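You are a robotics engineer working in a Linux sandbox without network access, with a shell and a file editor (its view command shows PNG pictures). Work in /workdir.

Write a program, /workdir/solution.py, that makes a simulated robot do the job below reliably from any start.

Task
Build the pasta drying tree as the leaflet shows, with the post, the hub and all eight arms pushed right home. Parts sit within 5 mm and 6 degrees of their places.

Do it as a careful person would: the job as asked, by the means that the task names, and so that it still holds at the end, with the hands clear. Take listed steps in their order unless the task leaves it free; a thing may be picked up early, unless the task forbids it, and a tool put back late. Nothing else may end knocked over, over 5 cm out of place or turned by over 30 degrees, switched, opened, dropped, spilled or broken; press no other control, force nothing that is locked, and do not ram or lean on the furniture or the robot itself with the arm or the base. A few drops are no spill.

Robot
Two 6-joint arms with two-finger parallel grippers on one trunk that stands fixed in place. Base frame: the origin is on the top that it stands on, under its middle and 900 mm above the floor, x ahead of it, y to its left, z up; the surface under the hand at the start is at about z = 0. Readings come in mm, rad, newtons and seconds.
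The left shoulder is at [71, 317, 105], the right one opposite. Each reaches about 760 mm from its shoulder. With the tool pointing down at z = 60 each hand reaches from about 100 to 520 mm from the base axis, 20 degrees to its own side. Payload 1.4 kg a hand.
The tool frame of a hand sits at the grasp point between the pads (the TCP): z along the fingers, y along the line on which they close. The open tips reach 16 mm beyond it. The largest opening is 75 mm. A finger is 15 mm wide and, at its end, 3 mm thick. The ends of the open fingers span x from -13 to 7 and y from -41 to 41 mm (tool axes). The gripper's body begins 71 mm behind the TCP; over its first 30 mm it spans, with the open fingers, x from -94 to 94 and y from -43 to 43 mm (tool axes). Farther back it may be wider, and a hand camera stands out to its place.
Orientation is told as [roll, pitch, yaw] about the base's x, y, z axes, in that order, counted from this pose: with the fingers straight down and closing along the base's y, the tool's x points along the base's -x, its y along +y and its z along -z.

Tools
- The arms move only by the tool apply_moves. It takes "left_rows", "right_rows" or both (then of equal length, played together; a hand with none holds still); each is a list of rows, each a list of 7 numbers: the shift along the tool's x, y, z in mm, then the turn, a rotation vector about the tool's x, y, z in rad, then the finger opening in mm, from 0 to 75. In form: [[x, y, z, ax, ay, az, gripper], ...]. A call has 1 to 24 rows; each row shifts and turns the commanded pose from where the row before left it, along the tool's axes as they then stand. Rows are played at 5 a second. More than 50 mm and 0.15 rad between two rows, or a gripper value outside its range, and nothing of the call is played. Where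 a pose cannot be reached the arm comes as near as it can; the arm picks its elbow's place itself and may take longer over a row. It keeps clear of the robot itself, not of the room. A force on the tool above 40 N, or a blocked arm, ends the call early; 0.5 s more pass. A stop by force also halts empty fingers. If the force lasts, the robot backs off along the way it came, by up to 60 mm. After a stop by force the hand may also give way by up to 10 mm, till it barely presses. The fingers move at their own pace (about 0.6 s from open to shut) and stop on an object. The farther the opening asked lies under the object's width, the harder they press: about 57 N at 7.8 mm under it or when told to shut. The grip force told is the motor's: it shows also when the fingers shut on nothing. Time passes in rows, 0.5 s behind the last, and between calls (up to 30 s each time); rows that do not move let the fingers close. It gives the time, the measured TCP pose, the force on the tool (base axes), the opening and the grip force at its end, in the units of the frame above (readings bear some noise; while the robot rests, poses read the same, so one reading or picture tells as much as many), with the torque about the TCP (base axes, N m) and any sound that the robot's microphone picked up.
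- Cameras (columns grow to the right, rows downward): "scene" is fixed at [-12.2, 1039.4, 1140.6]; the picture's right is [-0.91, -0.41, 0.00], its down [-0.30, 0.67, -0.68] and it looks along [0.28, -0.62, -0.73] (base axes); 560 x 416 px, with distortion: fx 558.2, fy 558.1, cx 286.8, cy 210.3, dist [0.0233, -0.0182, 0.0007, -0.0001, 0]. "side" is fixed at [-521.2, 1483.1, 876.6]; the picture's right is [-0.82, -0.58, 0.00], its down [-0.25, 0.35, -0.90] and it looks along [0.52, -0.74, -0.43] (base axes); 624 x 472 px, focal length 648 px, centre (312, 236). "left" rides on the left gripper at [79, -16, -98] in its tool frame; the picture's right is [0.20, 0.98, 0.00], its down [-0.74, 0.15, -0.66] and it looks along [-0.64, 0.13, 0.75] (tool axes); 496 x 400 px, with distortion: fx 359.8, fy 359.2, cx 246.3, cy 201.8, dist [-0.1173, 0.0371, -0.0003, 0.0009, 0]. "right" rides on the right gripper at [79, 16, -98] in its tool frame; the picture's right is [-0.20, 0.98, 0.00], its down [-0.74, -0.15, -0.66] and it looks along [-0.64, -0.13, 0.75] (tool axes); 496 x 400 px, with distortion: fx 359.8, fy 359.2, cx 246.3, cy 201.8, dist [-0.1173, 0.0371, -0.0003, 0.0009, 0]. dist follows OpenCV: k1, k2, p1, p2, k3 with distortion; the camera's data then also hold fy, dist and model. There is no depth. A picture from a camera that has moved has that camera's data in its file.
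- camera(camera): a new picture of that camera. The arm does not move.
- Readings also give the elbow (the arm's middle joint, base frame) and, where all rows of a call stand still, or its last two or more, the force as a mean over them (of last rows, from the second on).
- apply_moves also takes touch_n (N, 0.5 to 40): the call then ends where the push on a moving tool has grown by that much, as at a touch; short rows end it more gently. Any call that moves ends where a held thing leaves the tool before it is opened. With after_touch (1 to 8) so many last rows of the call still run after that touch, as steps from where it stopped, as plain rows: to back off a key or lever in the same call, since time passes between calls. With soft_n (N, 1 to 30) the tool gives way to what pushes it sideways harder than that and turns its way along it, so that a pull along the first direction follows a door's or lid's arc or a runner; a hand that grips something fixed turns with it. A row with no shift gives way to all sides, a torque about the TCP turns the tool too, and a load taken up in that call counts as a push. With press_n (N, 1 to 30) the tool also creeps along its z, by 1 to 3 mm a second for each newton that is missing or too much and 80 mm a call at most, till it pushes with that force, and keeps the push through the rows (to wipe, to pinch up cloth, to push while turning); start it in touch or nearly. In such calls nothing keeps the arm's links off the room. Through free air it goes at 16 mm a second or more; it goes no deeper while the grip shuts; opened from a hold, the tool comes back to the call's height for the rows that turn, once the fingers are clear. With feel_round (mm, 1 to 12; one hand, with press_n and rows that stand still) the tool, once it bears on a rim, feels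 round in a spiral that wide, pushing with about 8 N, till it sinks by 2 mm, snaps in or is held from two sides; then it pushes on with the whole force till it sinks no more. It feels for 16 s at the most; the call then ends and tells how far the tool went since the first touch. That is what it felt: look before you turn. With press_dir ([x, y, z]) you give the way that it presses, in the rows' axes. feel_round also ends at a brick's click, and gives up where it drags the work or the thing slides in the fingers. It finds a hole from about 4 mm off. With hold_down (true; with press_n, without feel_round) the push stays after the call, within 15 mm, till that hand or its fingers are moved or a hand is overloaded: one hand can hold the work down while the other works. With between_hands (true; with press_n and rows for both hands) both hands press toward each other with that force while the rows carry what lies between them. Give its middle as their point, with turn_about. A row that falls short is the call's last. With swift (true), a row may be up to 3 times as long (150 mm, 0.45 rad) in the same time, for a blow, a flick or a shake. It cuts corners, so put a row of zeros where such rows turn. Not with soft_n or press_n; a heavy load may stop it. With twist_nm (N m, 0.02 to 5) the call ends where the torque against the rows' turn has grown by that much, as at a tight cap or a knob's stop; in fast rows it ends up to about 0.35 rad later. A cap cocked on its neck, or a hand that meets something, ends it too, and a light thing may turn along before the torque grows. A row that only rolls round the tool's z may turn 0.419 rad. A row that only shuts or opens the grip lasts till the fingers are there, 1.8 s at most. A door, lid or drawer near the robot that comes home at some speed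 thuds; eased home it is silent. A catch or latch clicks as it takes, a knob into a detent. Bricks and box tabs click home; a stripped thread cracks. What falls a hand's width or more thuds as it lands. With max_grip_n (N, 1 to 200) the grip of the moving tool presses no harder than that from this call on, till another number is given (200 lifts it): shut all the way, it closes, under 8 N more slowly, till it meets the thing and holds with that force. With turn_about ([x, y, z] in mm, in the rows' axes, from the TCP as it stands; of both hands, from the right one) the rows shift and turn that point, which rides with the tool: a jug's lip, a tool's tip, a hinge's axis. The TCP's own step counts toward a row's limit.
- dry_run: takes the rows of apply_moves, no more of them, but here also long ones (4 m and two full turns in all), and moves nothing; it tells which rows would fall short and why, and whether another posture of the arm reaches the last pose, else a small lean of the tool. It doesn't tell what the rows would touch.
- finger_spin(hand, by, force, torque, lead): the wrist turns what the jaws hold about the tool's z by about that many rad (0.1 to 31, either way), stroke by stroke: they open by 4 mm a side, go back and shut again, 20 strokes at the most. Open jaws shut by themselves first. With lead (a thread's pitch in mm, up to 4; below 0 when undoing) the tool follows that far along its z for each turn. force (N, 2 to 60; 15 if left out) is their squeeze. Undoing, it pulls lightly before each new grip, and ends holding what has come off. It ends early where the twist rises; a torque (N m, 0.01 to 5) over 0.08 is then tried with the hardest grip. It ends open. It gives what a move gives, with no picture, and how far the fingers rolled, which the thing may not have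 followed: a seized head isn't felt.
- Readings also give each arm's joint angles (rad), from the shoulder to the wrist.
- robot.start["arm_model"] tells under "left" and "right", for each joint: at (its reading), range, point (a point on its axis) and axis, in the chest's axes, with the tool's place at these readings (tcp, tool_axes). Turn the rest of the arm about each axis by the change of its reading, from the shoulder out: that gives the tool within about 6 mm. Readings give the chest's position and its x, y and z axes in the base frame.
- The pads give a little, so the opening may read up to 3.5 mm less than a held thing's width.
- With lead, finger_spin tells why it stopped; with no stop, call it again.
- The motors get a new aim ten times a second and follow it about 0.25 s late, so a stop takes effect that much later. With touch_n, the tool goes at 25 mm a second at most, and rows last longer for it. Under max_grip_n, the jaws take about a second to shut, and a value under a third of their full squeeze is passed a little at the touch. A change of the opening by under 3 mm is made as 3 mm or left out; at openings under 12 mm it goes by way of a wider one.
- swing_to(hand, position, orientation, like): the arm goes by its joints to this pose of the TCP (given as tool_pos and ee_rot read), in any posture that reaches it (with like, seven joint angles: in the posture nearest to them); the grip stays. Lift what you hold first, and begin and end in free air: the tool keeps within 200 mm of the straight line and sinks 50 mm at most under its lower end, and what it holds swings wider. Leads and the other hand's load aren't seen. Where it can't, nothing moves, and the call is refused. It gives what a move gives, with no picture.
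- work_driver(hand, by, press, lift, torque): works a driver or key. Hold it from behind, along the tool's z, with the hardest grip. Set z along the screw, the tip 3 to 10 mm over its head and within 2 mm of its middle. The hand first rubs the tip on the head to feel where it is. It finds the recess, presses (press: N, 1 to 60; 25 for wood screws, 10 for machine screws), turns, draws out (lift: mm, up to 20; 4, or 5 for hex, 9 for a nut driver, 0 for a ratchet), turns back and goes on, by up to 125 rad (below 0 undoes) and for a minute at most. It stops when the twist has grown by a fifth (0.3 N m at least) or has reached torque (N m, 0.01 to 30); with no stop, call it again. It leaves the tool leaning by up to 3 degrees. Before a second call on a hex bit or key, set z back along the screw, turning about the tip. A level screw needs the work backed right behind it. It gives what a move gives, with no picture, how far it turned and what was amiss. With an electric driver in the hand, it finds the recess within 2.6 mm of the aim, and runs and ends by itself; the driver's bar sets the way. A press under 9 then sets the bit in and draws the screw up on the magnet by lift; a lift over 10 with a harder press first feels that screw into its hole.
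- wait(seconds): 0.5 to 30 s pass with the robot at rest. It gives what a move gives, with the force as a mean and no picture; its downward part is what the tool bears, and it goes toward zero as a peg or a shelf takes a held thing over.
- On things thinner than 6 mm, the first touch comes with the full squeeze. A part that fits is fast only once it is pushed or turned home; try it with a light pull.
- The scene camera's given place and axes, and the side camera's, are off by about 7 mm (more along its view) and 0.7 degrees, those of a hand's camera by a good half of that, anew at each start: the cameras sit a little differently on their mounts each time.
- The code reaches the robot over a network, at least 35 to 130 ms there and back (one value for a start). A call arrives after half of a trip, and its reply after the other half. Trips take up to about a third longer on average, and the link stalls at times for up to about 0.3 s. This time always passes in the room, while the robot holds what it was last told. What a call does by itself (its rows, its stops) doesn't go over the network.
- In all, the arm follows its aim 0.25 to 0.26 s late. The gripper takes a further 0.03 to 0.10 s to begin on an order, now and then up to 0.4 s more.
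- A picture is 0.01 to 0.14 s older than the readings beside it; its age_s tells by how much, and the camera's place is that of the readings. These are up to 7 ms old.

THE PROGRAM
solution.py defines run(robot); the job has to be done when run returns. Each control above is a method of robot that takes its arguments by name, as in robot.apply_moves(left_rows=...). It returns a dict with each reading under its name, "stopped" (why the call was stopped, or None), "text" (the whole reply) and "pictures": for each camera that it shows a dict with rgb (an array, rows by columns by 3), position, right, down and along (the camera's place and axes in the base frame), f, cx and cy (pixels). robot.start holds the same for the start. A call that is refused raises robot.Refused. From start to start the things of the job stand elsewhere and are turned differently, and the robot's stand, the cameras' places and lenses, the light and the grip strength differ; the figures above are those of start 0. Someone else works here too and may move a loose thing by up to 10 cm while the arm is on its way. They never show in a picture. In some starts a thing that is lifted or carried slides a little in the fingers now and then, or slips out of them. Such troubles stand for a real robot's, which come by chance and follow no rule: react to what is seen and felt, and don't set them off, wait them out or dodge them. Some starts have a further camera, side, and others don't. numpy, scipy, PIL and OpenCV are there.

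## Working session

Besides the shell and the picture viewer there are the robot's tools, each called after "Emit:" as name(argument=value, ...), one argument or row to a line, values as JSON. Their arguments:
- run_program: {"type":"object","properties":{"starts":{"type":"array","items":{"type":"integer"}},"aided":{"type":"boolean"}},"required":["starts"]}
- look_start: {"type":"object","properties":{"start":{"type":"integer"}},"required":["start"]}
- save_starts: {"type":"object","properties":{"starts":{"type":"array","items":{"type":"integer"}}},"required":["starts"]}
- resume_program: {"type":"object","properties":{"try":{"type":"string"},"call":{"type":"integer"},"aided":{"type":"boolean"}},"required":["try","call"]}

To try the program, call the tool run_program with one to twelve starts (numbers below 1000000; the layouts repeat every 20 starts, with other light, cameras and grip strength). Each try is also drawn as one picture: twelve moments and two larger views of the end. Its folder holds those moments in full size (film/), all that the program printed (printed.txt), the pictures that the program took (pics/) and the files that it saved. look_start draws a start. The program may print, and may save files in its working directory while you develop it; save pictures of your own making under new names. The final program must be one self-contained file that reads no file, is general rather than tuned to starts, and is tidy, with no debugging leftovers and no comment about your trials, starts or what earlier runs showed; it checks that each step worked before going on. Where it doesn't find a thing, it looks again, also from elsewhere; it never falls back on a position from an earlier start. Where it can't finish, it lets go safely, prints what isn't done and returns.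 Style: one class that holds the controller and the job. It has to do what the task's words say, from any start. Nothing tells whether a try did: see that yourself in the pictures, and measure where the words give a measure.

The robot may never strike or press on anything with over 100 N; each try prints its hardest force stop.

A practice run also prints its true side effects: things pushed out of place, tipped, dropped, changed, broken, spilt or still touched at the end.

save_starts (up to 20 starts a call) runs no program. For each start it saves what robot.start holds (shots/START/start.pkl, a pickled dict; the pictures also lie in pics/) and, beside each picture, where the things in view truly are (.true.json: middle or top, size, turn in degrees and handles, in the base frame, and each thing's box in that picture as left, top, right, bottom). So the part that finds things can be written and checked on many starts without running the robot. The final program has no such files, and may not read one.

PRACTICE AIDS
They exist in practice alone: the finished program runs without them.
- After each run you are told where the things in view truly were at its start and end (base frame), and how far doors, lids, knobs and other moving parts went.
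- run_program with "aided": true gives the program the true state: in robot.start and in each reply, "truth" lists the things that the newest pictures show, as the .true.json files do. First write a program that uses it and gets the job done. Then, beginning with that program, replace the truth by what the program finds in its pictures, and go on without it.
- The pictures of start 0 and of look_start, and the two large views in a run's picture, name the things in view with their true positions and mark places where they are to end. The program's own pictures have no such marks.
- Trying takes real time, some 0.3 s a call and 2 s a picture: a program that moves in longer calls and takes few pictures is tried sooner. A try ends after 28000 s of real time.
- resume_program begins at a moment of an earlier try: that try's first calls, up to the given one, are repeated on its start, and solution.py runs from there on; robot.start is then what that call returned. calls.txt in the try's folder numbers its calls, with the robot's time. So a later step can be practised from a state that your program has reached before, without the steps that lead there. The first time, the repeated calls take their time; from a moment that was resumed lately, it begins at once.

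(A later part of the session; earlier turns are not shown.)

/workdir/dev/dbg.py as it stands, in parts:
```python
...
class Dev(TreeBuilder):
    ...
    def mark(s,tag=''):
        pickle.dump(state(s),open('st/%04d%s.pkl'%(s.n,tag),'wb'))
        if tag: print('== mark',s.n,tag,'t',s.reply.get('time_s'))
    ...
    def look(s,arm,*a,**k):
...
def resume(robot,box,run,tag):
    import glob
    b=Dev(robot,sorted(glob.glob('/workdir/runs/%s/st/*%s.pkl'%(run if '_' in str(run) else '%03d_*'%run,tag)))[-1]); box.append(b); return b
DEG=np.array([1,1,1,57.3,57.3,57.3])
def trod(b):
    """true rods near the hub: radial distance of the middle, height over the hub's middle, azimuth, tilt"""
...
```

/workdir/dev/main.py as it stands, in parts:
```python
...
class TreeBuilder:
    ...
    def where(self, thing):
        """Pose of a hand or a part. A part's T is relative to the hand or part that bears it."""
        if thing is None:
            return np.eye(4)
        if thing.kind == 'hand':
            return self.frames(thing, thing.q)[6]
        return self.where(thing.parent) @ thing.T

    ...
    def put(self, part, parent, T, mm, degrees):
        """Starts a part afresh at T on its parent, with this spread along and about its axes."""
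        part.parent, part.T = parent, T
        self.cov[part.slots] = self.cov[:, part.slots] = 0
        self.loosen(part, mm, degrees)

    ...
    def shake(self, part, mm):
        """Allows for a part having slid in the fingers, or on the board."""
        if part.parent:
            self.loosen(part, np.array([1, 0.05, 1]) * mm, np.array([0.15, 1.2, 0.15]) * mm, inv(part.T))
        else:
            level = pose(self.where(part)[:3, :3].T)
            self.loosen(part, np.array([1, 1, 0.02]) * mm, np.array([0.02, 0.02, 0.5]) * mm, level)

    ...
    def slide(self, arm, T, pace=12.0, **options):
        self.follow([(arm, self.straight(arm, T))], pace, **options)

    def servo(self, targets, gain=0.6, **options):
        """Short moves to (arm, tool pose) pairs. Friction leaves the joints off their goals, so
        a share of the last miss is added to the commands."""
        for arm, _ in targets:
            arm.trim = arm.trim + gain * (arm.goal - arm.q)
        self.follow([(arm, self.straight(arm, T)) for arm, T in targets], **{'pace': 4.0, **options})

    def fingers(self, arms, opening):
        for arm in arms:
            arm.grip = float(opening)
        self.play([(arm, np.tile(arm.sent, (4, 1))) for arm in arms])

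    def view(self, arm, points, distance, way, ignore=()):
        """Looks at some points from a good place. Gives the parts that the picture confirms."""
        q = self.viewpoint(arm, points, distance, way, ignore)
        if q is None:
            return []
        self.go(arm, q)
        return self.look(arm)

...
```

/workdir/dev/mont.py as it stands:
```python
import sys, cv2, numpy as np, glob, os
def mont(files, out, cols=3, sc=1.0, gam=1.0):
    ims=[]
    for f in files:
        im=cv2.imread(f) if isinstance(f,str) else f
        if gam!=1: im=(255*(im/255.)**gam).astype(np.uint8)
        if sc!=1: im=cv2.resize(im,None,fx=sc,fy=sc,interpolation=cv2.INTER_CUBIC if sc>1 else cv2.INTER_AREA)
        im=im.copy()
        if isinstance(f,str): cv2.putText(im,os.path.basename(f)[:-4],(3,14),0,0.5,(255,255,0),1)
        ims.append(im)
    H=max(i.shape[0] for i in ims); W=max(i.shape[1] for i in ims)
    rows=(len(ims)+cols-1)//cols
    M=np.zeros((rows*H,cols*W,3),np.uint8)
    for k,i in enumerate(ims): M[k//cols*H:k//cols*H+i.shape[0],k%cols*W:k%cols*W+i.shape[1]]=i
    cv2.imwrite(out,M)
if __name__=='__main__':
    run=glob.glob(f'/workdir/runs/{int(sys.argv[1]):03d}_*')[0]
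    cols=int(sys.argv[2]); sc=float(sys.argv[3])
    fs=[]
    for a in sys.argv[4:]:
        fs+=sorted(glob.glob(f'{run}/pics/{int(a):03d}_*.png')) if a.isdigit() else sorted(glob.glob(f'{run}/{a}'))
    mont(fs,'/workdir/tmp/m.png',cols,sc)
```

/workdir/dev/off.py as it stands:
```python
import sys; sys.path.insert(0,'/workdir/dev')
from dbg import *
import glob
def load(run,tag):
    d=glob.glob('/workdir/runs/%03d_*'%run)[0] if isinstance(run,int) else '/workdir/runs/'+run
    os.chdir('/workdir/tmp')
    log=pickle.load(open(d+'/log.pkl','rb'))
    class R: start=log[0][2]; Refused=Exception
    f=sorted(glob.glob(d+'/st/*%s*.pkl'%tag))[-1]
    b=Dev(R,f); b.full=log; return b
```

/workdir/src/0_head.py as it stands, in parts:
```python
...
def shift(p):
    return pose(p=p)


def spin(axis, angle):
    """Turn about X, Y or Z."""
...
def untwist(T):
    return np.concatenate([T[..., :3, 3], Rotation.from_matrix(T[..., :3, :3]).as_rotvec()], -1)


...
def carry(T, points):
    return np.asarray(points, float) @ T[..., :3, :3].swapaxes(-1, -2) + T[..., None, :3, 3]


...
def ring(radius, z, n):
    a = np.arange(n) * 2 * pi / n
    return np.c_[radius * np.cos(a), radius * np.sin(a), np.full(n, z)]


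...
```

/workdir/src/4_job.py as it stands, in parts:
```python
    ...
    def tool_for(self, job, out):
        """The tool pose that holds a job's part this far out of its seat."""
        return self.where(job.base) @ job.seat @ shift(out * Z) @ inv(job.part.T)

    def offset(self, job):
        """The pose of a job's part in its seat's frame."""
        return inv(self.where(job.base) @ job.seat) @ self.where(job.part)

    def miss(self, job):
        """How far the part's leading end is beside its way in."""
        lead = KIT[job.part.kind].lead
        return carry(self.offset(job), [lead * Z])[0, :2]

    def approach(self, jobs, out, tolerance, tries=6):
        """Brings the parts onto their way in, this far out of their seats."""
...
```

Emit:
resume_program(
  try="018_start1",
  call=145,
  aided=true,
)

```text
start 1: the program ran to its end; ended at 272 s after 30 calls; force stops 0; side effects: none; picture: runs/020_start1/film.png
truly, at the start (base frame, mm): drying tree post middle [360.0, 20.0, 20.0], turned -90.0 degrees; drying tree hub middle [485.0, 276.0, 38.0], turned 10.0 degrees; drying arm middle [420.0, 394.0, 24.0], turned -90.0 degrees; drying arm middle [420.0, 438.0, 24.0], turned -90.0 degrees; drying arm middle [420.0, 482.0, 24.0], turned -90.0 degrees; drying arm middle [420.0, 526.0, 24.0], turned -90.0 degrees; drying arm middle [420.0, -56.0, 24.0], turned -90.0 degrees; drying arm middle [420.0, -100.0, 24.0], turned -90.0 degrees; drying arm middle [420.0, -144.0, 24.0], turned -90.0 degrees; drying arm middle [420.0, -188.0, 24.0], turned -90.0 degrees; green pastry board middle [365.0, 170.0, 12.0], turned -90.0 degrees; drying tree foot middle [325.0, 170.0, 21.0], turned -90.0 degrees; pasta dough piece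 middle [320.0, -410.0, 8.0], turned 100.0 degrees; drying tree leaflet middle [640.0, 250.0, 133.0], turned -90.0 degrees; salad spinner lid middle [658.0, -270.0, 143.0], turned to -0.0 degrees (shut 0.0, open 100.0); spinner basket middle [660.0, -270.0, 57.0], turned to 0.0 degrees (shut 0.0, open 360.0)
truly, at the end (base frame, mm): drying tree post middle [325.0, 170.0, 144.0], turned -1.0 degrees; drying tree hub middle [325.0, 170.0, 284.0], turned -1.0 degrees; drying arm middle [420.0, 394.0, 24.0], turned -90.0 degrees; drying arm middle [420.0, 438.0, 24.0], turned -90.0 degrees; drying arm middle [420.0, 482.0, 24.0], turned -90.0 degrees; drying arm middle [420.0, 526.0, 24.0], turned -90.0 degrees; drying arm middle [478.0, 110.0, 14.0], turned -129.0 degrees; drying arm middle [420.0, -100.0, 24.0], turned -90.0 degrees; drying arm middle [420.0, -144.0, 24.0], turned -90.0 degrees; drying arm middle [420.0, -188.0, 24.0], turned -90.0 degrees; drying tree foot middle [325.0, 170.0, 21.0], turned -90.0 degrees; green pastry board middle [365.0, 170.0, 12.0], turned -90.0 degrees; drying tree leaflet middle [640.0, 250.0, 133.0], turned -90.0 degrees; washed lettuce heart middle [688.0, -13.0, 16.0], turned 102.0 degrees; salad spinner lid middle [658.0, -270.0, 143.0], turned to -0.0 degrees (shut 0.0, open 100.0)
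truly, parts that move: salad spinner lid turns from 0 (shut) to 100 (open) degrees: -0 at the start, -0 to -0 on the way, -0 at the end; spinner basket turns from 0 (shut) to 360 (open) degrees: 0 at the start, 0 to 0 on the way, 0 at the end
22 [-0.04 -0.72 25.46  0.28 -0.41 -0.08] [0.8, 0.3, 1.3] [-0.4, 0.0, -1.6]
      hub [325. 171. 284.] yaw -2.0 tilt 1 | r123.1 dz0 az-46 tilt83
19 [-0.04 -0.74 25.47  0.28 -0.41 -0.08] [0.7, -1.5, 0.6] [-0.9, 0.4, -0.5]
      hub [325. 172. 284.] yaw -2.0 tilt 1 | r123.8 dz0 az-47 tilt83
16 [-0.05 -0.77 25.49  0.28 -0.4  -0.07] [2.5, -1.2, 1.1] [-1.3, 1.5, 0.2]
      hub [325. 173. 284.] yaw -1.0 tilt 1 | r123.1 dz-1 az-47 tilt83
13 [-0.05 -0.77 25.5   0.28 -0.4  -0.07] [1.4, -3.2, 0.6] [-1.7, 1.8, -1.5]
      hub [326. 174. 285.] yaw -1.0 tilt 1 | r123.2 dz-2 az-48 tilt83
10 [-0.06 -0.78 25.5   0.27 -0.4  -0.07] [1.4, -4.6, 0.8] [-0.7, 2.8, 3.1]
      hub [326. 175. 285.] yaw -1.0 tilt 1 | r123.2 dz-2 az-48 tilt83
7 [-0.06 -0.79 25.51  0.27 -0.39 -0.07] [2.0, -5.3, 0.4] [-1.2, 3.0, 3.6]
      hub [326. 176. 285.] yaw -1.0 tilt 1 | r123.2 dz-2 az-48 tilt83
4 [-0.07 -0.79 25.51  0.27 -0.39 -0.07] [1.7, -6.8, 0.6] [-1.7, 4.3, 2.6]
      hub [326. 176. 285.] yaw 0.0 tilt 1 | r122.4 dz-2 az-47 tilt83
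1 [-0.08 -0.8  25.52  0.27 -0.39 -0.07] [2.0, -7.5, 0.2] [-2.7, 3.9, 2.5]
      hub [326. 177. 285.] yaw 0.0 tilt 1 | r123.2 dz-2 az-48 tilt83
-2 [-0.08 -0.81 25.53  0.27 -0.39 -0.07] [1.9, -8.1, -0.2] [-2.5, 4.6, 2.5]
      hub [326. 178. 285.] yaw 0.0 tilt 1 | r123.2 dz-2 az-48 tilt83
-5 [-0.09 -0.81 25.54  0.27 -0.39 -0.07] [1.8, -9.0, 0.4] [-3.9, 5.3, 3.7]
      hub [326. 178. 285.] yaw 0.0 tilt 1 | r122.5 dz-2 az-48 tilt83
-8 [-0.09 -0.82 25.54  0.26 -0.39 -0.06] [4.0, -9.6, 0.2] [-4.3, 6.0, 3.2]
      hub [326. 178. 285.] yaw 1.0 tilt 1 | r121.8 dz-3 az-48 tilt83
== mark 167 in t 256.9
      hub [325. 174. 285.] yaw -1.0 tilt 1 | 
look 172 r rod3:5.3 rod5:20.5 rod6:15.9 LOST ['rod 4'] 6.8s
      hub [325. 174. 285.] yaw -1.0 tilt 1 | 
look 175 l hub2:2.4  1.0s
      hub [325. 170. 284.] yaw -1.0 tilt 0 | 
      hub [325. 170. 284.] yaw -1.0 tilt 0 | 
[ 3.68 -0.8  27.25  0.34  0.51 -0.15] [[ -0.02  -1.     0.01  -1.24]
 [  1.    -0.02   0.    -0.72]
 [ -0.     0.01   1.   109.45]
 [  0.     0.     0.     1.  ]]
== mark 175 out t 272.2
```

```bash
cd /workdir; cut -c1-260 runs/020_start1/printed.txt | head -24; python dev/mont.py 20 2 0.8 'ov/*.jpg'
```

```text
22 [-0.04 -0.72 25.46  0.28 -0.41 -0.08] [0.8, 0.3, 1.3] [-0.4, 0.0, -1.6]
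      hub [325. 171. 284.] yaw -2.0 tilt 1 | r123.1 dz0 az-46 tilt83
19 [-0.04 -0.74 25.47  0.28 -0.41 -0.08] [0.7, -1.5, 0.6] [-0.9, 0.4, -0.5]
      hub [325. 172. 284.] yaw -2.0 tilt 1 | r123.8 dz0 az-47 tilt83
16 [-0.05 -0.77 25.49  0.28 -0.4  -0.07] [2.5, -1.2, 1.1] [-1.3, 1.5, 0.2]
      hub [325. 173. 284.] yaw -1.0 tilt 1 | r123.1 dz-1 az-47 tilt83
13 [-0.05 -0.77 25.5   0.28 -0.4  -0.07] [1.4, -3.2, 0.6] [-1.7, 1.8, -1.5]
      hub [326. 174. 285.] yaw -1.0 tilt 1 | r123.2 dz-2 az-48 tilt83
10 [-0.06 -0.78 25.5   0.27 -0.4  -0.07] [1.4, -4.6, 0.8] [-0.7, 2.8, 3.1]
      hub [326. 175. 285.] yaw -1.0 tilt 1 | r123.2 dz-2 az-48 tilt83
7 [-0.06 -0.79 25.51  0.27 -0.39 -0.07] [2.0, -5.3, 0.4] [-1.2, 3.0, 3.6]
      hub [326. 176. 285.] yaw -1.0 tilt 1 | r123.2 dz-2 az-48 tilt83
4 [-0.07 -0.79 25.51  0.27 -0.39 -0.07] [1.7, -6.8, 0.6] [-1.7, 4.3, 2.6]
      hub [326. 176. 285.] yaw 0.0 tilt 1 | r122.4 dz-2 az-47 tilt83
1 [-0.08 -0.8  25.52  0.27 -0.39 -0.07] [2.0, -7.5, 0.2] [-2.7, 3.9, 2.5]
      hub [326. 177. 285.] yaw 0.0 tilt 1 | r123.2 dz-2 az-48 tilt83
-2 [-0.08 -0.81 25.53  0.27 -0.39 -0.07] [1.9, -8.1, -0.2] [-2.5, 4.6, 2.5]
      hub [326. 178. 285.] yaw 0.0 tilt 1 | r123.2 dz-2 az-48 tilt83
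-5 [-0.09 -0.81 25.54  0.27 -0.39 -0.07] [1.8, -9.0, 0.4] [-3.9, 5.3, 3.7]
      hub [326. 178. 285.] yaw 0.0 tilt 1 | r122.5 dz-2 az-48 tilt83
-8 [-0.09 -0.82 25.54  0.26 -0.39 -0.06] [4.0, -9.6, 0.2] [-4.3, 6.0, 3.2]
      hub [326. 178. 285.] yaw 1.0 tilt 1 | r121.8 dz-3 az-48 tilt83
== mark 167 in t 256.9
      hub [325. 174. 285.] yaw -1.0 tilt 1 | 
```

```bash
cd /workdir; ls runs/020_start1/pics | head -30; python - <<'E'
import cv2,glob,numpy as np
fs=sorted(glob.glob('runs/020_start1/pics/*right.png'))
print(fs)
ims=[cv2.resize(cv2.imread(f)[170:340,220:330],None,fx=4,fy=4,interpolation=cv2.INTER_CUBIC) for f in (fs[-13],fs[-10],fs[-7],fs[-3])]
cv2.imwrite('tmp/m.png',np.hstack(ims))
E
```

```text
181_right.json
181_right.png
183_right.json
183_right.png
185_right.json
185_right.png
187_right.json
187_right.png
189_right.json
189_right.png
191_right.json
191_right.png
193_right.json
193_right.png
196_right.json
196_right.png
198_right.json
198_right.png
200_right.json
200_right.png
202_right.json
202_right.png
204_right.json
204_right.png
207_right.json
207_right.png
209_right.json
209_right.png
213_left.json
213_left.png
['runs/020_start1/pics/181_right.png', 'runs/020_start1/pics/183_right.png', 'runs/020_start1/pics/185_right.png', 'runs/020_start1/pics/187_right.png', 'runs/020_start1/pics/189_right.png', 'runs/020_start1/pics/191_right.png', 'runs/020_start1/pics/193_right.png', 'runs/020_start1/pics/196_right.png', 'runs/020_start1/pics/198_right.png', 'runs/020_start1/pics/200_right.png', 'runs/020_start1/pics/202_right.png', 'runs/020_start1/pics/204_right.png', 'runs/020_start1/pics/207_right.png', 'runs/020_start1/pics/209_right.png']
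```

View /workdir/tmp/m.png

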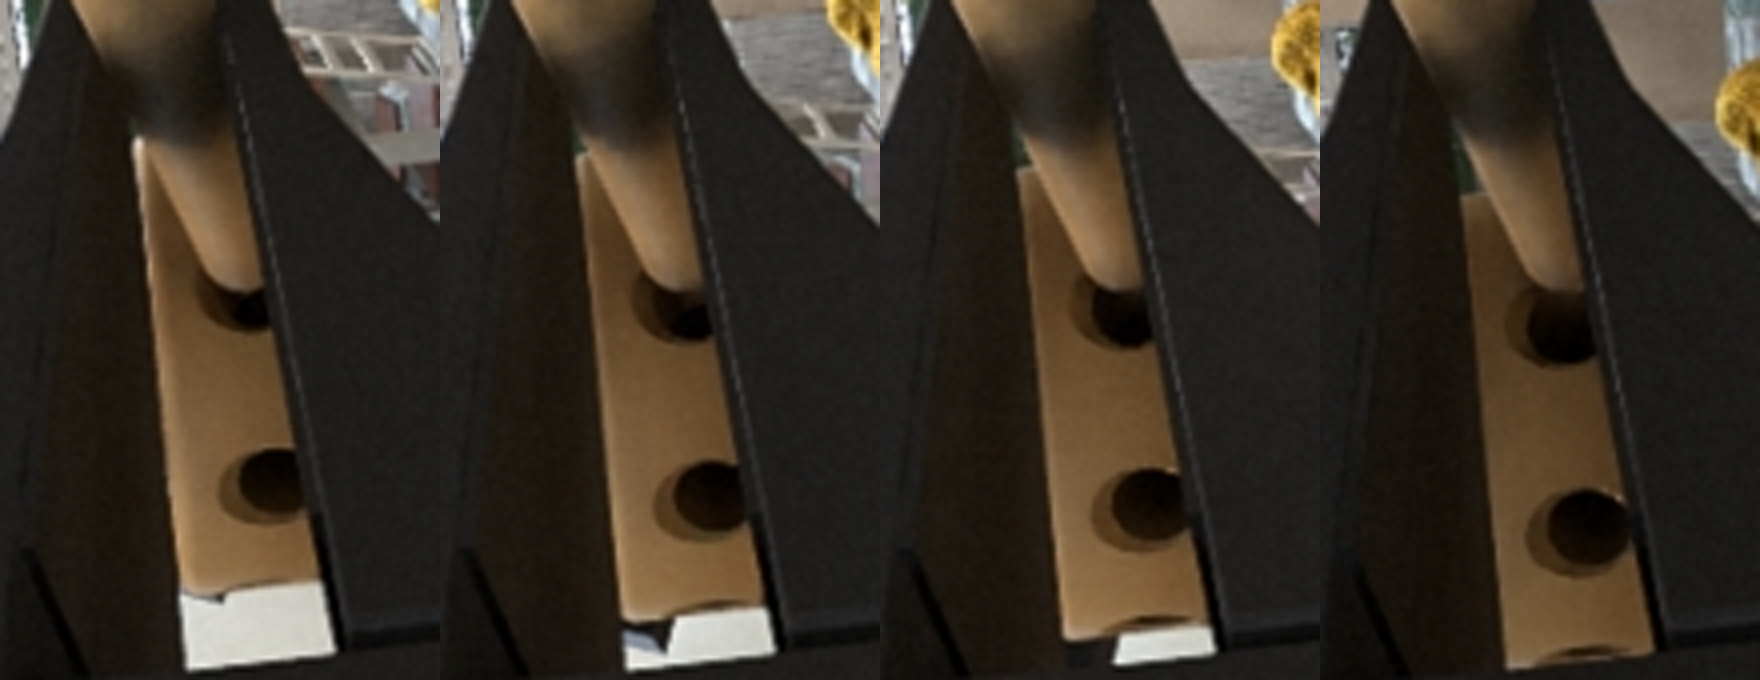

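```bash
cd /workdir; sed -i 's/s.__dict__.update(upgrade(pickle.load(open(ckpt,.rb.))))/s.__dict__.update(pickle.load(open(ckpt,"rb")))/' dev/dbg.py; grep -n "pickle.load" dev/dbg.py
cat > tmp/a.py <<'E'
import sys; sys.path.insert(0,'/workdir/dev')
from off import *
for tag in ('0138picked','0140','0142','0144','0145aligned'):
    b=load(18,tag); r=b.right.held
    print(tag,'rod in hand',r.T[:3,3],r.T[:3,2].round(3),'world',b.where(r)[:3,3],b.where(r)[:3,2].round(3),'hub',(b.where(b.hub)@shift(30*Z))[:3,3],np.degrees(np.arctan2(*b.where(b.hub)[1::-1,0])))
    print('   sd',np.sqrt(np.diag(b.cov)[r.slots])*DEG)
for n,kw,r in b.full:
    if n=='camera': print([ (t['centre'],t['yaw'],t['tilt'],t['foot_top_z']) for t in r['truth'] if t['centre'][2]>80 and 'dry' in t['name'] and 'leaf' not in t['name']])
E
python tmp/a.py
```

```text
40:            s.__dict__.update(pickle.load(open(ckpt,"rb"))); s.robot=p; s.base_call=int(os.path.basename(ckpt)[:4]); s.reply=robot.start
0138picked rod in hand [2.59 0.05 3.42] [ 0.87 -0.   -0.49] world [426.35 -57.83  91.38] [-1.    0.02  0.01] hub [334.15 168.09 283.83] -2.857444454523068
   sd [0.95 0.21 1.13 0.25 0.84 0.6 ]
0140 rod in hand [2.59 0.05 3.42] [ 0.87 -0.   -0.49] world [432.34  57.45 280.13] [ 0.66 -0.74  0.11] hub [334.15 168.09 283.83] -2.857444454523068
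   sd [1.78 0.22 1.88 0.34 1.99 0.64]
0142 rod in hand [2.44 0.01 3.78] [ 0.89 -0.   -0.46] world [423.84  69.36 283.48] [ 0.67 -0.73  0.13] hub [334.31 168.18 284.12] -2.8021434266598035
   sd [1.15 0.19 1.88 0.25 1.21 0.64]
0144 rod in hand [2.17 0.03 3.42] [ 0.9  -0.   -0.44] world [420.09  73.75 283.74] [ 0.67 -0.73  0.13] hub [334.33 168.21 284.15] -2.8181460934314466
   sd [0.99 0.18 1.88 0.23 1.04 0.64]
0145aligned rod in hand [2.08 0.03 3.3 ] [ 0.9  -0.   -0.44] world [420.    73.72 283.74] [ 0.67 -0.73  0.13] hub [334.33 168.14 284.19] -2.7960931625368883
   sd [0.92 0.17 1.88 0.22 0.98 0.64]
[([326.0, 170.0, 144.0], -2.0, 180, [14.0, 274.0]), ([326.0, 170.0, 298.0], -2.0, 0, [267.0, 328.0])]
[([325.0, 170.0, 144.0], -2.0, 180, [14.0, 274.0]), ([325.0, 171.0, 284.0], -2.0, 1, [254.0, 315.0])]
[([325.0, 170.0, 144.0], -2.0, 180, [14.0, 274.0]), ([325.0, 171.0, 284.0], -2.0, 1, [254.0, 315.0])]
[([325.0, 171.0, 144.0], -2.0, 180, [14.0, 274.0]), ([325.0, 171.0, 284.0], -2.0, 1, [254.0, 315.0])]
[([325.0, 171.0, 144.0], -2.0, 180, [14.0, 274.0]), ([325.0, 171.0, 284.0], -2.0, 1, [254.0, 315.0])]
[([325.0, 170.0, 144.0], -2.0, 180, [14.0, 274.0]), ([325.0, 171.0, 284.0], -2.0, 1, [254.0, 315.0]), ([422.0, -53.0, 90.0], -90.0, 90, [83.0, 97.0])]
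[([325.0, 170.0, 144.0], -2.0, 180, [14.0, 274.0]), ([325.0, 171.0, 284.0], -2.0, 1, [254.0, 315.0]), ([423.0, 63.0, 279.0], 77.0, 83, [262.0, 296.0])]
[([325.0, 170.0, 144.0], -2.0, 180, [14.0, 274.0]), ([325.0, 171.0, 284.0], -2.0, 1, [254.0, 315.0]), ([415.0, 75.0, 284.0], 80.0, 83, [266.0, 301.0])]
[([325.0, 171.0, 144.0], -2.0, 180, [14.0, 274.0]), ([325.0, 171.0, 284.0], -2.0, 1, [254.0, 315.0]), ([412.0, 79.0, 284.0], 78.0, 83, [266.0, 301.0])]
```

```bash
cd /workdir; cat > solution.py <<'E'
import sys; sys.path.insert(0,'/workdir/dev')
from dbg import *
@guard
def run(robot,box):
    b=resume(robot,box,18,'aligned')
    job=b.job; arm,part=job.arm,job.part
    b.servo([(arm,b.tool_for(job,36))])
    b.fingers([b.left],60); b.left.held=None
    b.put(b.hub,b.post,shift(110*Z)@spin(Z,pi/2),[.4,.4,.1],[.5,.5,1])
    b.slide(b.left,b.where(b.left)@shift(-50*Z)); b.look(b.left)
    b.shake(part,2)
    pts=np.vstack([carry(b.where(part),[[0,0,-85],[0,0,0]]),carry(b.where(b.hub),ring(40,17,6))])
    b.view(b.left,pts,190,-Z,[b.hub]); print(part.T[:3,2:].T,b.miss(job),trod(b))
    b.look(arm); print(part.T[:3,2:].T,b.miss(job))
    b.approach([job],30,1.0)
    b.look(b.left); b.look(arm); print(part.T[:3,2:].T,b.miss(job))
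    b.approach([job],26,0.7)
    b.look(b.left); b.look(arm); print(part.T[:3,2:].T,b.miss(job))
    b.mark('aligned')
    for out in (22,19,16,13,10,7,4,1,-2,-5):
        b.servo([(arm,b.tool_for(job,out))],gain=0.3 if out>15 else 0)
        print(out,untwist(b.offset(job))*DEG,b.reply['right_contact_force'])
        b.shake(b.foot,0.5); b.look(b.left); print('     ',trod(b))
    b.mark('in')
E
```

```text
(no output)
```

Emit:
resume_program(
  try="018_start1",
  call=145,
  aided=true,
)

```text
start 1: the program ran to its end; ended at 293 s after 38 calls; force stops 0; side effects: drier arm5 is still touched; picture: runs/021_start1/film.png
truly, at the start (base frame, mm): drying tree post middle [360.0, 20.0, 20.0], turned -90.0 degrees; drying tree hub middle [485.0, 276.0, 38.0], turned 10.0 degrees; drying arm middle [420.0, 394.0, 24.0], turned -90.0 degrees; drying arm middle [420.0, 438.0, 24.0], turned -90.0 degrees; drying arm middle [420.0, 482.0, 24.0], turned -90.0 degrees; drying arm middle [420.0, 526.0, 24.0], turned -90.0 degrees; drying arm middle [420.0, -56.0, 24.0], turned -90.0 degrees; drying arm middle [420.0, -100.0, 24.0], turned -90.0 degrees; drying arm middle [420.0, -144.0, 24.0], turned -90.0 degrees; drying arm middle [420.0, -188.0, 24.0], turned -90.0 degrees; green pastry board middle [365.0, 170.0, 12.0], turned -90.0 degrees; drying tree foot middle [325.0, 170.0, 21.0], turned -90.0 degrees; pasta dough piece middle [320.0, -410.0, 8.0], turned 100.0 degrees; drying tree leaflet middle [640.0, 250.0, 133.0], turned -90.0 degrees; salad spinner lid middle [658.0, -270.0, 143.0], turned to -0.0 degrees (shut 0.0, open 100.0); spinner basket middle [660.0, -270.0, 57.0], turned to 0.0 degrees (shut 0.0, open 360.0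)
truly, at the end (base frame, mm): drying tree post middle [323.0, 172.0, 144.0], turned -1.0 degrees; drying tree hub middle [320.0, 175.0, 284.0], turned -1.0 degrees; drying arm middle [420.0, 394.0, 24.0], turned -90.0 degrees; drying arm middle [420.0, 438.0, 24.0], turned -90.0 degrees; drying arm middle [420.0, 482.0, 24.0], turned -90.0 degrees; drying arm middle [420.0, 526.0, 24.0], turned -90.0 degrees; drying arm middle [390.0, 99.0, 283.0], turned 85.0 degrees; drying arm middle [420.0, -100.0, 24.0], turned -90.0 degrees; drying arm middle [420.0, -144.0, 24.0], turned -90.0 degrees; drying arm middle [420.0, -188.0, 24.0], turned -90.0 degrees; drying tree foot middle [325.0, 170.0, 21.0], turned -90.0 degrees; green pastry board middle [365.0, 170.0, 12.0], turned -90.0 degrees; drying tree leaflet middle [640.0, 250.0, 133.0], turned -90.0 degrees; washed lettuce heart middle [688.0, -13.0, 16.0], turned 102.0 degrees
truly, parts that move: salad spinner lid turns from 0 (shut) to 100 (open) degrees: -0 at the start, -0 to -0 on the way, -0 at the end; spinner basket turns from 0 (shut) to 360 (open) degrees: 0 at the start, 0 to 0 on the way, 0 at the end
hub2:0.1 rod7:0.4 rod10:0.3  1.0s
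look 158 r post1:0.5 hub2:0.4 rod3:0.9 rod4:0.9 rod5:0.8 rod6:0.8 rod7:0.4  0.9s
[[ 0.87  0.   -0.48]
 [ 3.68 -0.03  3.94]] [0.1  0.31]
   approach 26 [array([ 0.12,  1.25, 27.34,  0.02, -0.22, -0.22])] [array([0.45, 1.27])]
   approach 26 [array([ 0.19,  0.43, 25.02,  0.1 , -0.22, -0.11])] [array([0.51, 0.59])]
   approach 26 [array([ 0.18,  0.31, 25.04,  0.1 , -0.22, -0.11])] [array([0.51, 0.46])]
look 162 l foot0:0.0 hub2:0.0 rod7:0.1 rod10:0.1  0.9s
look 163 r post1:0.3 hub2:0.3 rod3:0.6 rod4:0.7 rod5:0.5 rod6:0.5 rod7:0.1  0.9s
[[ 0.88  0.   -0.48]
 [ 3.59 -0.04  3.95]] [0.53 0.25]
== mark 163 aligned t 268.4
22 [ 0.19 -0.3  21.92  0.08 -0.3  -0.04] [1.3, 0.9, 0.4]
look 165 l foot0:0.0 hub2:0.0 rod7:0.1 rod10:0.1  1.0s
      hub [325. 170. 284.] yaw -2.0 tilt 0 | r121.7 dz0 az-47 tilt82
19 [ 0.04 -0.24 18.71  0.12 -0.08 -0.03] [1.5, 0.4, 0.2]
look 167 l foot0:0.0 hub2:0.0 rod7:0.1 rod10:0.1  0.9s
      hub [325. 170. 284.] yaw -2.0 tilt 0 | r118.9 dz0 az-47 tilt82
16 [ 0.08 -0.28 16.11  0.16 -0.11 -0.09] [0.9, 0.1, -0.5]
look 169 l foot0:0.0 hub2:0.0 rod7:0.1 rod10:0.0  1.0s
      hub [325. 170. 284.] yaw -2.0 tilt 0 | r116.0 dz-1 az-47 tilt82
13 [ 0.08 -0.27 13.87  0.13 -0.11  0.07] [1.2, 0.3, 1.7]
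look 171 l foot0:0.1 hub2:0.1 rod7:0.2 rod10:0.0  1.0s
      hub [325. 170. 284.] yaw -2.0 tilt 0 | r113.2 dz-1 az-47 tilt82
10 [ 0.39 -0.12 11.12  0.19 -0.12  0.01] [1.9, 0.8, 0.9]
look 173 l foot0:0.1 hub2:0.1 rod7:0.1 rod10:0.0  1.0s
      hub [325. 170. 284.] yaw -2.0 tilt 0 | r111.8 dz-1 az-47 tilt81
7 [ 0.41 -0.23  7.75  0.25 -0.03  0.08] [0.8, -0.3, 0.3]
look 175 l foot0:0.1 hub2:0.1 rod7:0.2 rod10:0.0  0.7s
      hub [324. 170. 284.] yaw -2.0 tilt 0 | r109.0 dz-2 az-47 tilt81
4 [ 0.81 -0.27  5.01  0.27 -0.11  0.12] [1.5, 0.6, -0.3]
look 177 l foot0:0.1 hub2:0.2 rod7:0.1 rod10:0.1  0.9s
      hub [324. 170. 284.] yaw -2.0 tilt 0 | r106.2 dz-2 az-47 tilt81
1 [ 0.83 -0.29  1.99  0.26 -0.11  0.4 ] [0.6, -0.5, 1.2]
look 179 l foot0:0.3 hub2:0.4 rod7:0.1 rod10:0.1  0.9s
      hub [324. 170. 284.] yaw -2.0 tilt 0 | r103.3 dz-2 az-47 tilt81
-2 [ 0.69 -0.77 -0.18  0.28  0.13  0.38] [0.9, 0.8, 0.1]
look 181 l foot0:0.4 hub2:1.5 rod7:0.3 rod10:0.5  2.0s
      hub [323. 171. 284.] yaw -2.0 tilt 1 | r101.9 dz-2 az-47 tilt81
-5 [ 0.34 -1.28 -2.28 -0.02  0.53  0.38] [1.0, -0.1, -1.8]
look 183 l foot0:0.2 hub2:3.4 rod7:0.1 rod10:0.0  3.1s
      hub [320. 175. 284.] yaw -1.0 tilt 1 | r103.3 dz-1 az-47 tilt81
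== mark 183 in t 292.5
```

```bash
cd /workdir; cut -c1-260 runs/021_start1/printed.txt | head -34; ls runs/021_start1/ov
```

```text
look 149 l hub2:1.6  1.2s
look 151 l foot0:1.0 hub2:1.0 rod7:2.6 rod10:1.8  1.0s
[[ 0.87 -0.   -0.49]
 [ 3.42 -0.06  4.75]] [-6.29 -0.56] hub [325. 170. 284.] yaw -2.0 tilt 0 | r134.4 dz1 az-46 tilt83
look 152 r post1:0.6 hub2:0.8 rod3:1.3 rod4:1.3 rod5:1.1 rod6:1.2 rod7:0.7  1.0s
[[ 0.87  0.   -0.48]
 [ 3.67 -0.03  4.06]] [-6.34 -0.82]
   approach 30 [array([-0.32,  0.44, 31.22, -0.69,  0.56,  0.07])] [array([-1.15, -0.58])]
   approach 30 [array([-0.43, -0.61, 30.59, -0.01,  0.24,  0.3 ])] [array([-0.79, -0.62])]
   approach 30 [array([-0.43, -0.7 , 30.6 , -0.01,  0.24,  0.3 ])] [array([-0.8 , -0.71])]
   approach 30 [array([-0.31,  0.19, 29.5 , -0.1 , -0.14, -0.29])] [array([-0.1 ,  0.05])]
look 157 l foot0:0.1 hub2:0.1 rod7:0.4 rod10:0.3  1.0s
look 158 r post1:0.5 hub2:0.4 rod3:0.9 rod4:0.9 rod5:0.8 rod6:0.8 rod7:0.4  0.9s
[[ 0.87  0.   -0.48]
 [ 3.68 -0.03  3.94]] [0.1  0.31]
   approach 26 [array([ 0.12,  1.25, 27.34,  0.02, -0.22, -0.22])] [array([0.45, 1.27])]
   approach 26 [array([ 0.19,  0.43, 25.02,  0.1 , -0.22, -0.11])] [array([0.51, 0.59])]
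   approach 26 [array([ 0.18,  0.31, 25.04,  0.1 , -0.22, -0.11])] [array([0.51, 0.46])]
look 162 l foot0:0.0 hub2:0.0 rod7:0.1 rod10:0.1  0.9s
look 163 r post1:0.3 hub2:0.3 rod3:0.6 rod4:0.7 rod5:0.5 rod6:0.5 rod7:0.1  0.9s
[[ 0.88  0.   -0.48]
 [ 3.59 -0.04  3.95]] [0.53 0.25]
== mark 163 aligned t 268.4
22 [ 0.19 -0.3  21.92  0.08 -0.3  -0.04] [1.3, 0.9, 0.4]
look 165 l foot0:0.0 hub2:0.0 rod7:0.1 rod10:0.1  1.0s
      hub [325. 170. 284.] yaw -2.0 tilt 0 | r121.7 dz0 az-47 tilt82
19 [ 0.04 -0.24 18.71  0.12 -0.08 -0.03] [1.5, 0.4, 0.2]
look 167 l foot0:0.0 hub2:0.0 rod7:0.1 rod10:0.1  0.9s
      hub [325. 170. 284.] yaw -2.0 tilt 0 | r118.9 dz0 az-47 tilt82
16 [ 0.08 -0.28 16.11  0.16 -0.11 -0.09] [0.9, 0.1, -0.5]
look 169 l foot0:0.0 hub2:0.0 rod7:0.1 rod10:0.0  1.0s
      hub [325. 170. 284.] yaw -2.0 tilt 0 | r116.0 dz-1 az-47 tilt82
13 [ 0.08 -0.27 13.87  0.13 -0.11  0.07] [1.2, 0.3, 1.7]
look 171 l foot0:0.1 hub2:0.1 rod7:0.2 rod10:0.0  1.0s
0149.jpg
0151.jpg
0152.jpg
0157.jpg
0158.jpg
0162.jpg
0163.jpg
0165.jpg
0167.jpg
0169.jpg
0171.jpg
0173.jpg
0175.jpg
0177.jpg
0179.jpg
0181.jpg
0183.jpg
```

```bash
cd /workdir; python dev/mont.py 21 2 0.8 'ov/0162.jpg' 'ov/0163.jpg' 'ov/0179.jpg' 'ov/0183.jpg'
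```

```text
(no output)
```

View /workdir/tmp/m.png

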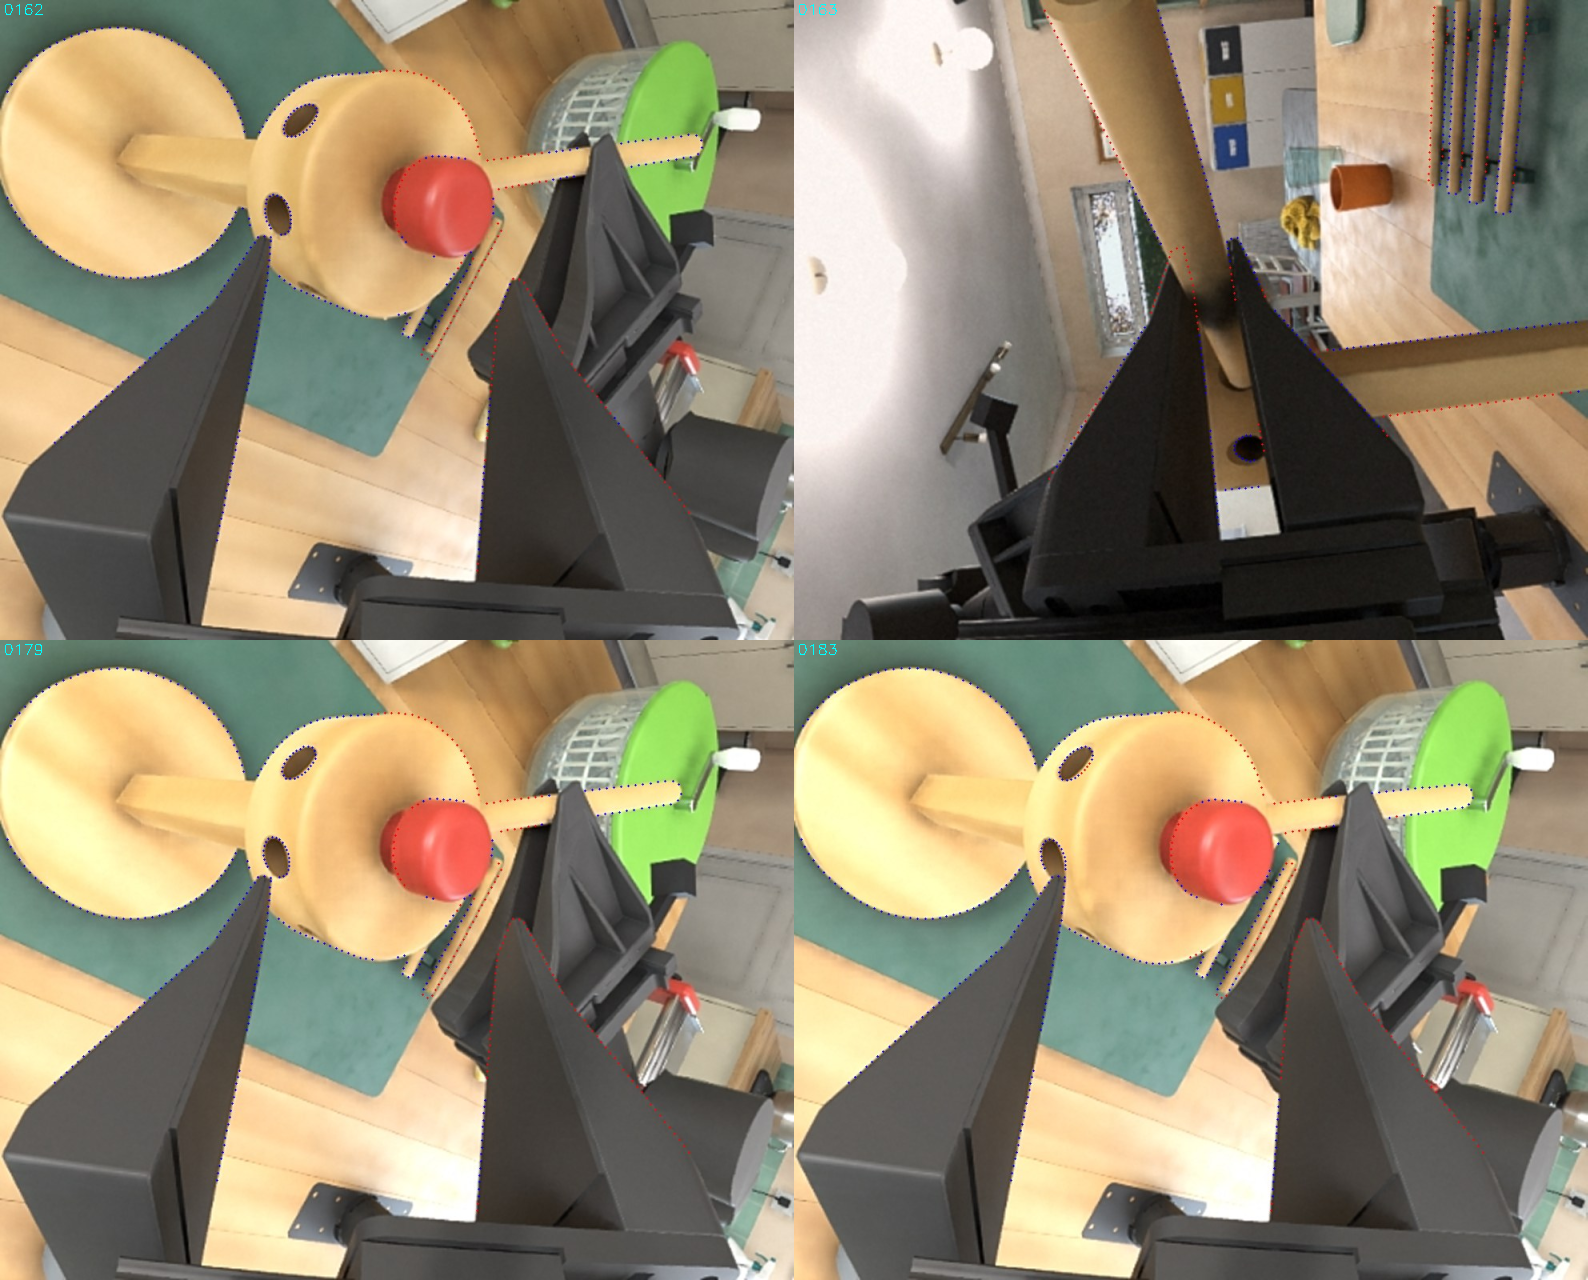

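View /workdir/runs/021_start1/film.png

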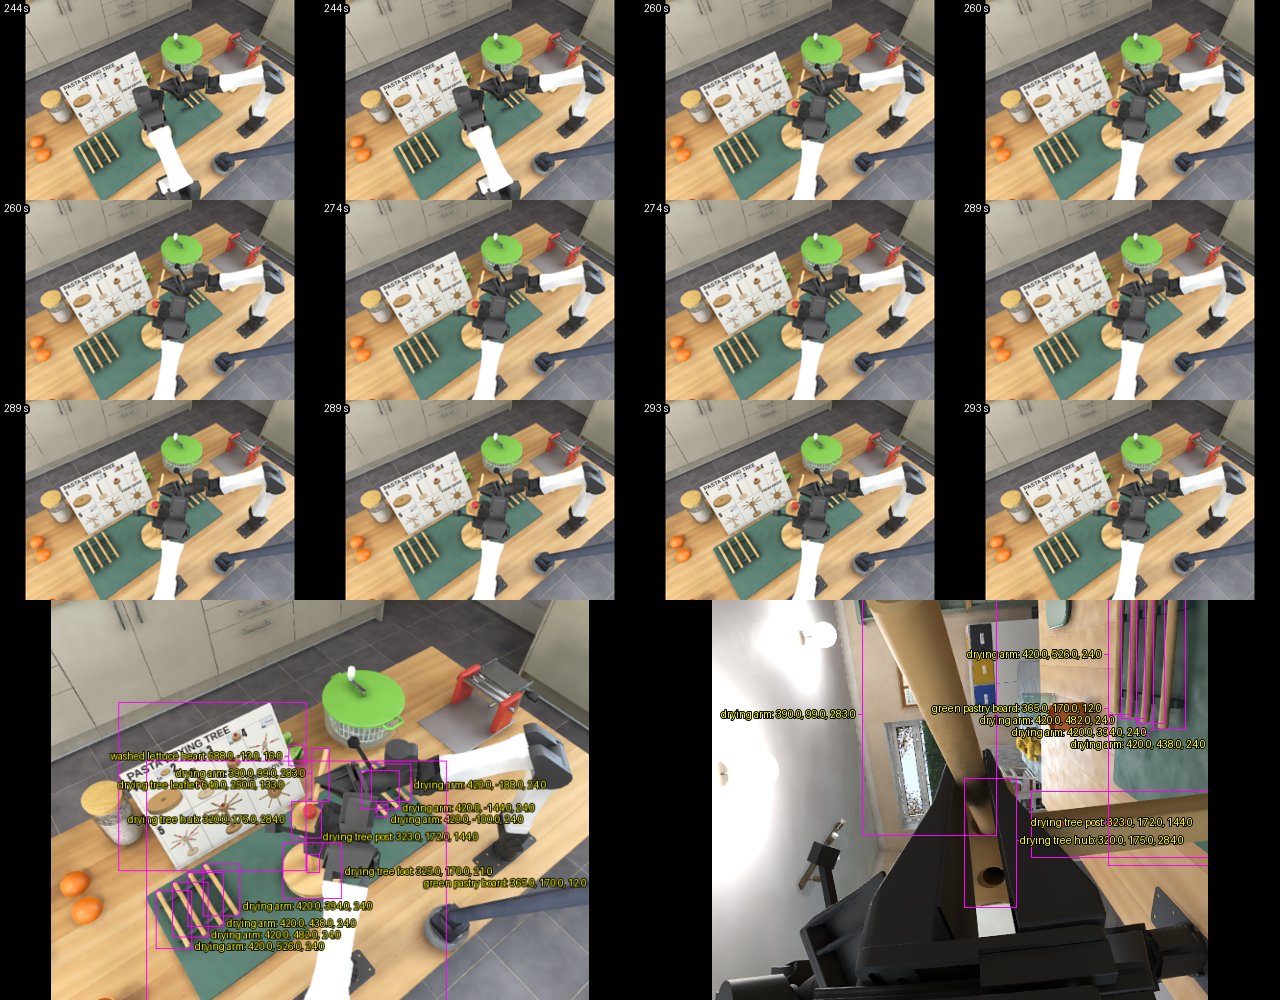

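```bash
cd /workdir; python - <<'E'
import json,glob
best=[]
for f in glob.glob('shots/*/pics/*.true.json'):
    for t in json.load(open(f))['things']:
        if 'leaflet' in t['name']:
            k=[x for x in t if 'box' in x][0]; l,u,r,d=t[k]
            best.append(((r-l)*(d-u),f,t[k]))
best.sort(reverse=True); print(best[:5])
E
ls runs/00[2-5]*/pics | head -60
```

```text
runs/002_start4/pics:
000_left.json
000_left.png
000_right.json
000_right.png
000_scene.json
000_scene.png
000_side.json
000_side.png

runs/003_start1/pics:
000_left.json
000_left.png
000_right.json
000_right.png
000_scene.json
000_scene.png
000_side.json
000_side.png
002_left.json
002_left.png

runs/004_start1/pics:
000_left.json
000_left.png
000_right.json
000_right.png
000_scene.json
000_scene.png
000_side.json
000_side.png
002_left.json
002_left.png
004_left.json
004_left.png
007_left.json
007_left.png
009_left.json
009_left.png
011_left.json
011_left.png
015_left.json
015_left.png
017_left.json
017_left.png
024_left.json
024_left.png
026_left.json
026_left.png
029_left.json
029_left.png
030_scene.json
030_scene.png
031_side.json
031_side.png

runs/005_start1/pics:
000_left.json
000_left.png
000_right.jsonTraceback (most recent call last):
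  File "<stdin>", line 6, in <module>
IndexError: list index out of range
```

```bash
cd /workdir; python - <<'E'
import json,glob,numpy as np,cv2
best=[]
for f in glob.glob('runs/0*/pics/*_left.json')+glob.glob('runs/0*/pics/*_right.json'):
    j=json.load(open(f))
    try: p=np.array(j['position']); R=np.array([j['right'],j['down'],j['along']])
    except Exception: continue
    c=R@(np.array([620,250,133])-p)
    if c[2]>0: best.append((np.hypot(c[0],c[1])/c[2]+c[2]/1500,f,c.round()))
best.sort(key=lambda x:x[0]); print(best[:4])
ims=[cv2.resize(cv2.imread(b[1][:-4]+'png'),None,fx=1.7,fy=1.7,interpolation=cv2.INTER_CUBIC) for b in best[:2]]
cv2.imwrite('tmp/m.png',np.hstack(ims))
E
```

```text
[(np.float64(0.3183273599827383), 'runs/016_start1/pics/097_left.json', array([ 38.,   2., 255.])), (np.float64(0.3276785129350396), 'runs/016_start1/pics/106_left.json', array([ 39.,   8., 254.])), (np.float64(0.3645054508371058), 'runs/016_start1/pics/100_left.json', array([ 31.,  39., 260.])), (np.float64(0.4104038590352961), 'runs/004_start1/pics/007_left.json', array([ 60.,  17., 280.]))]
```

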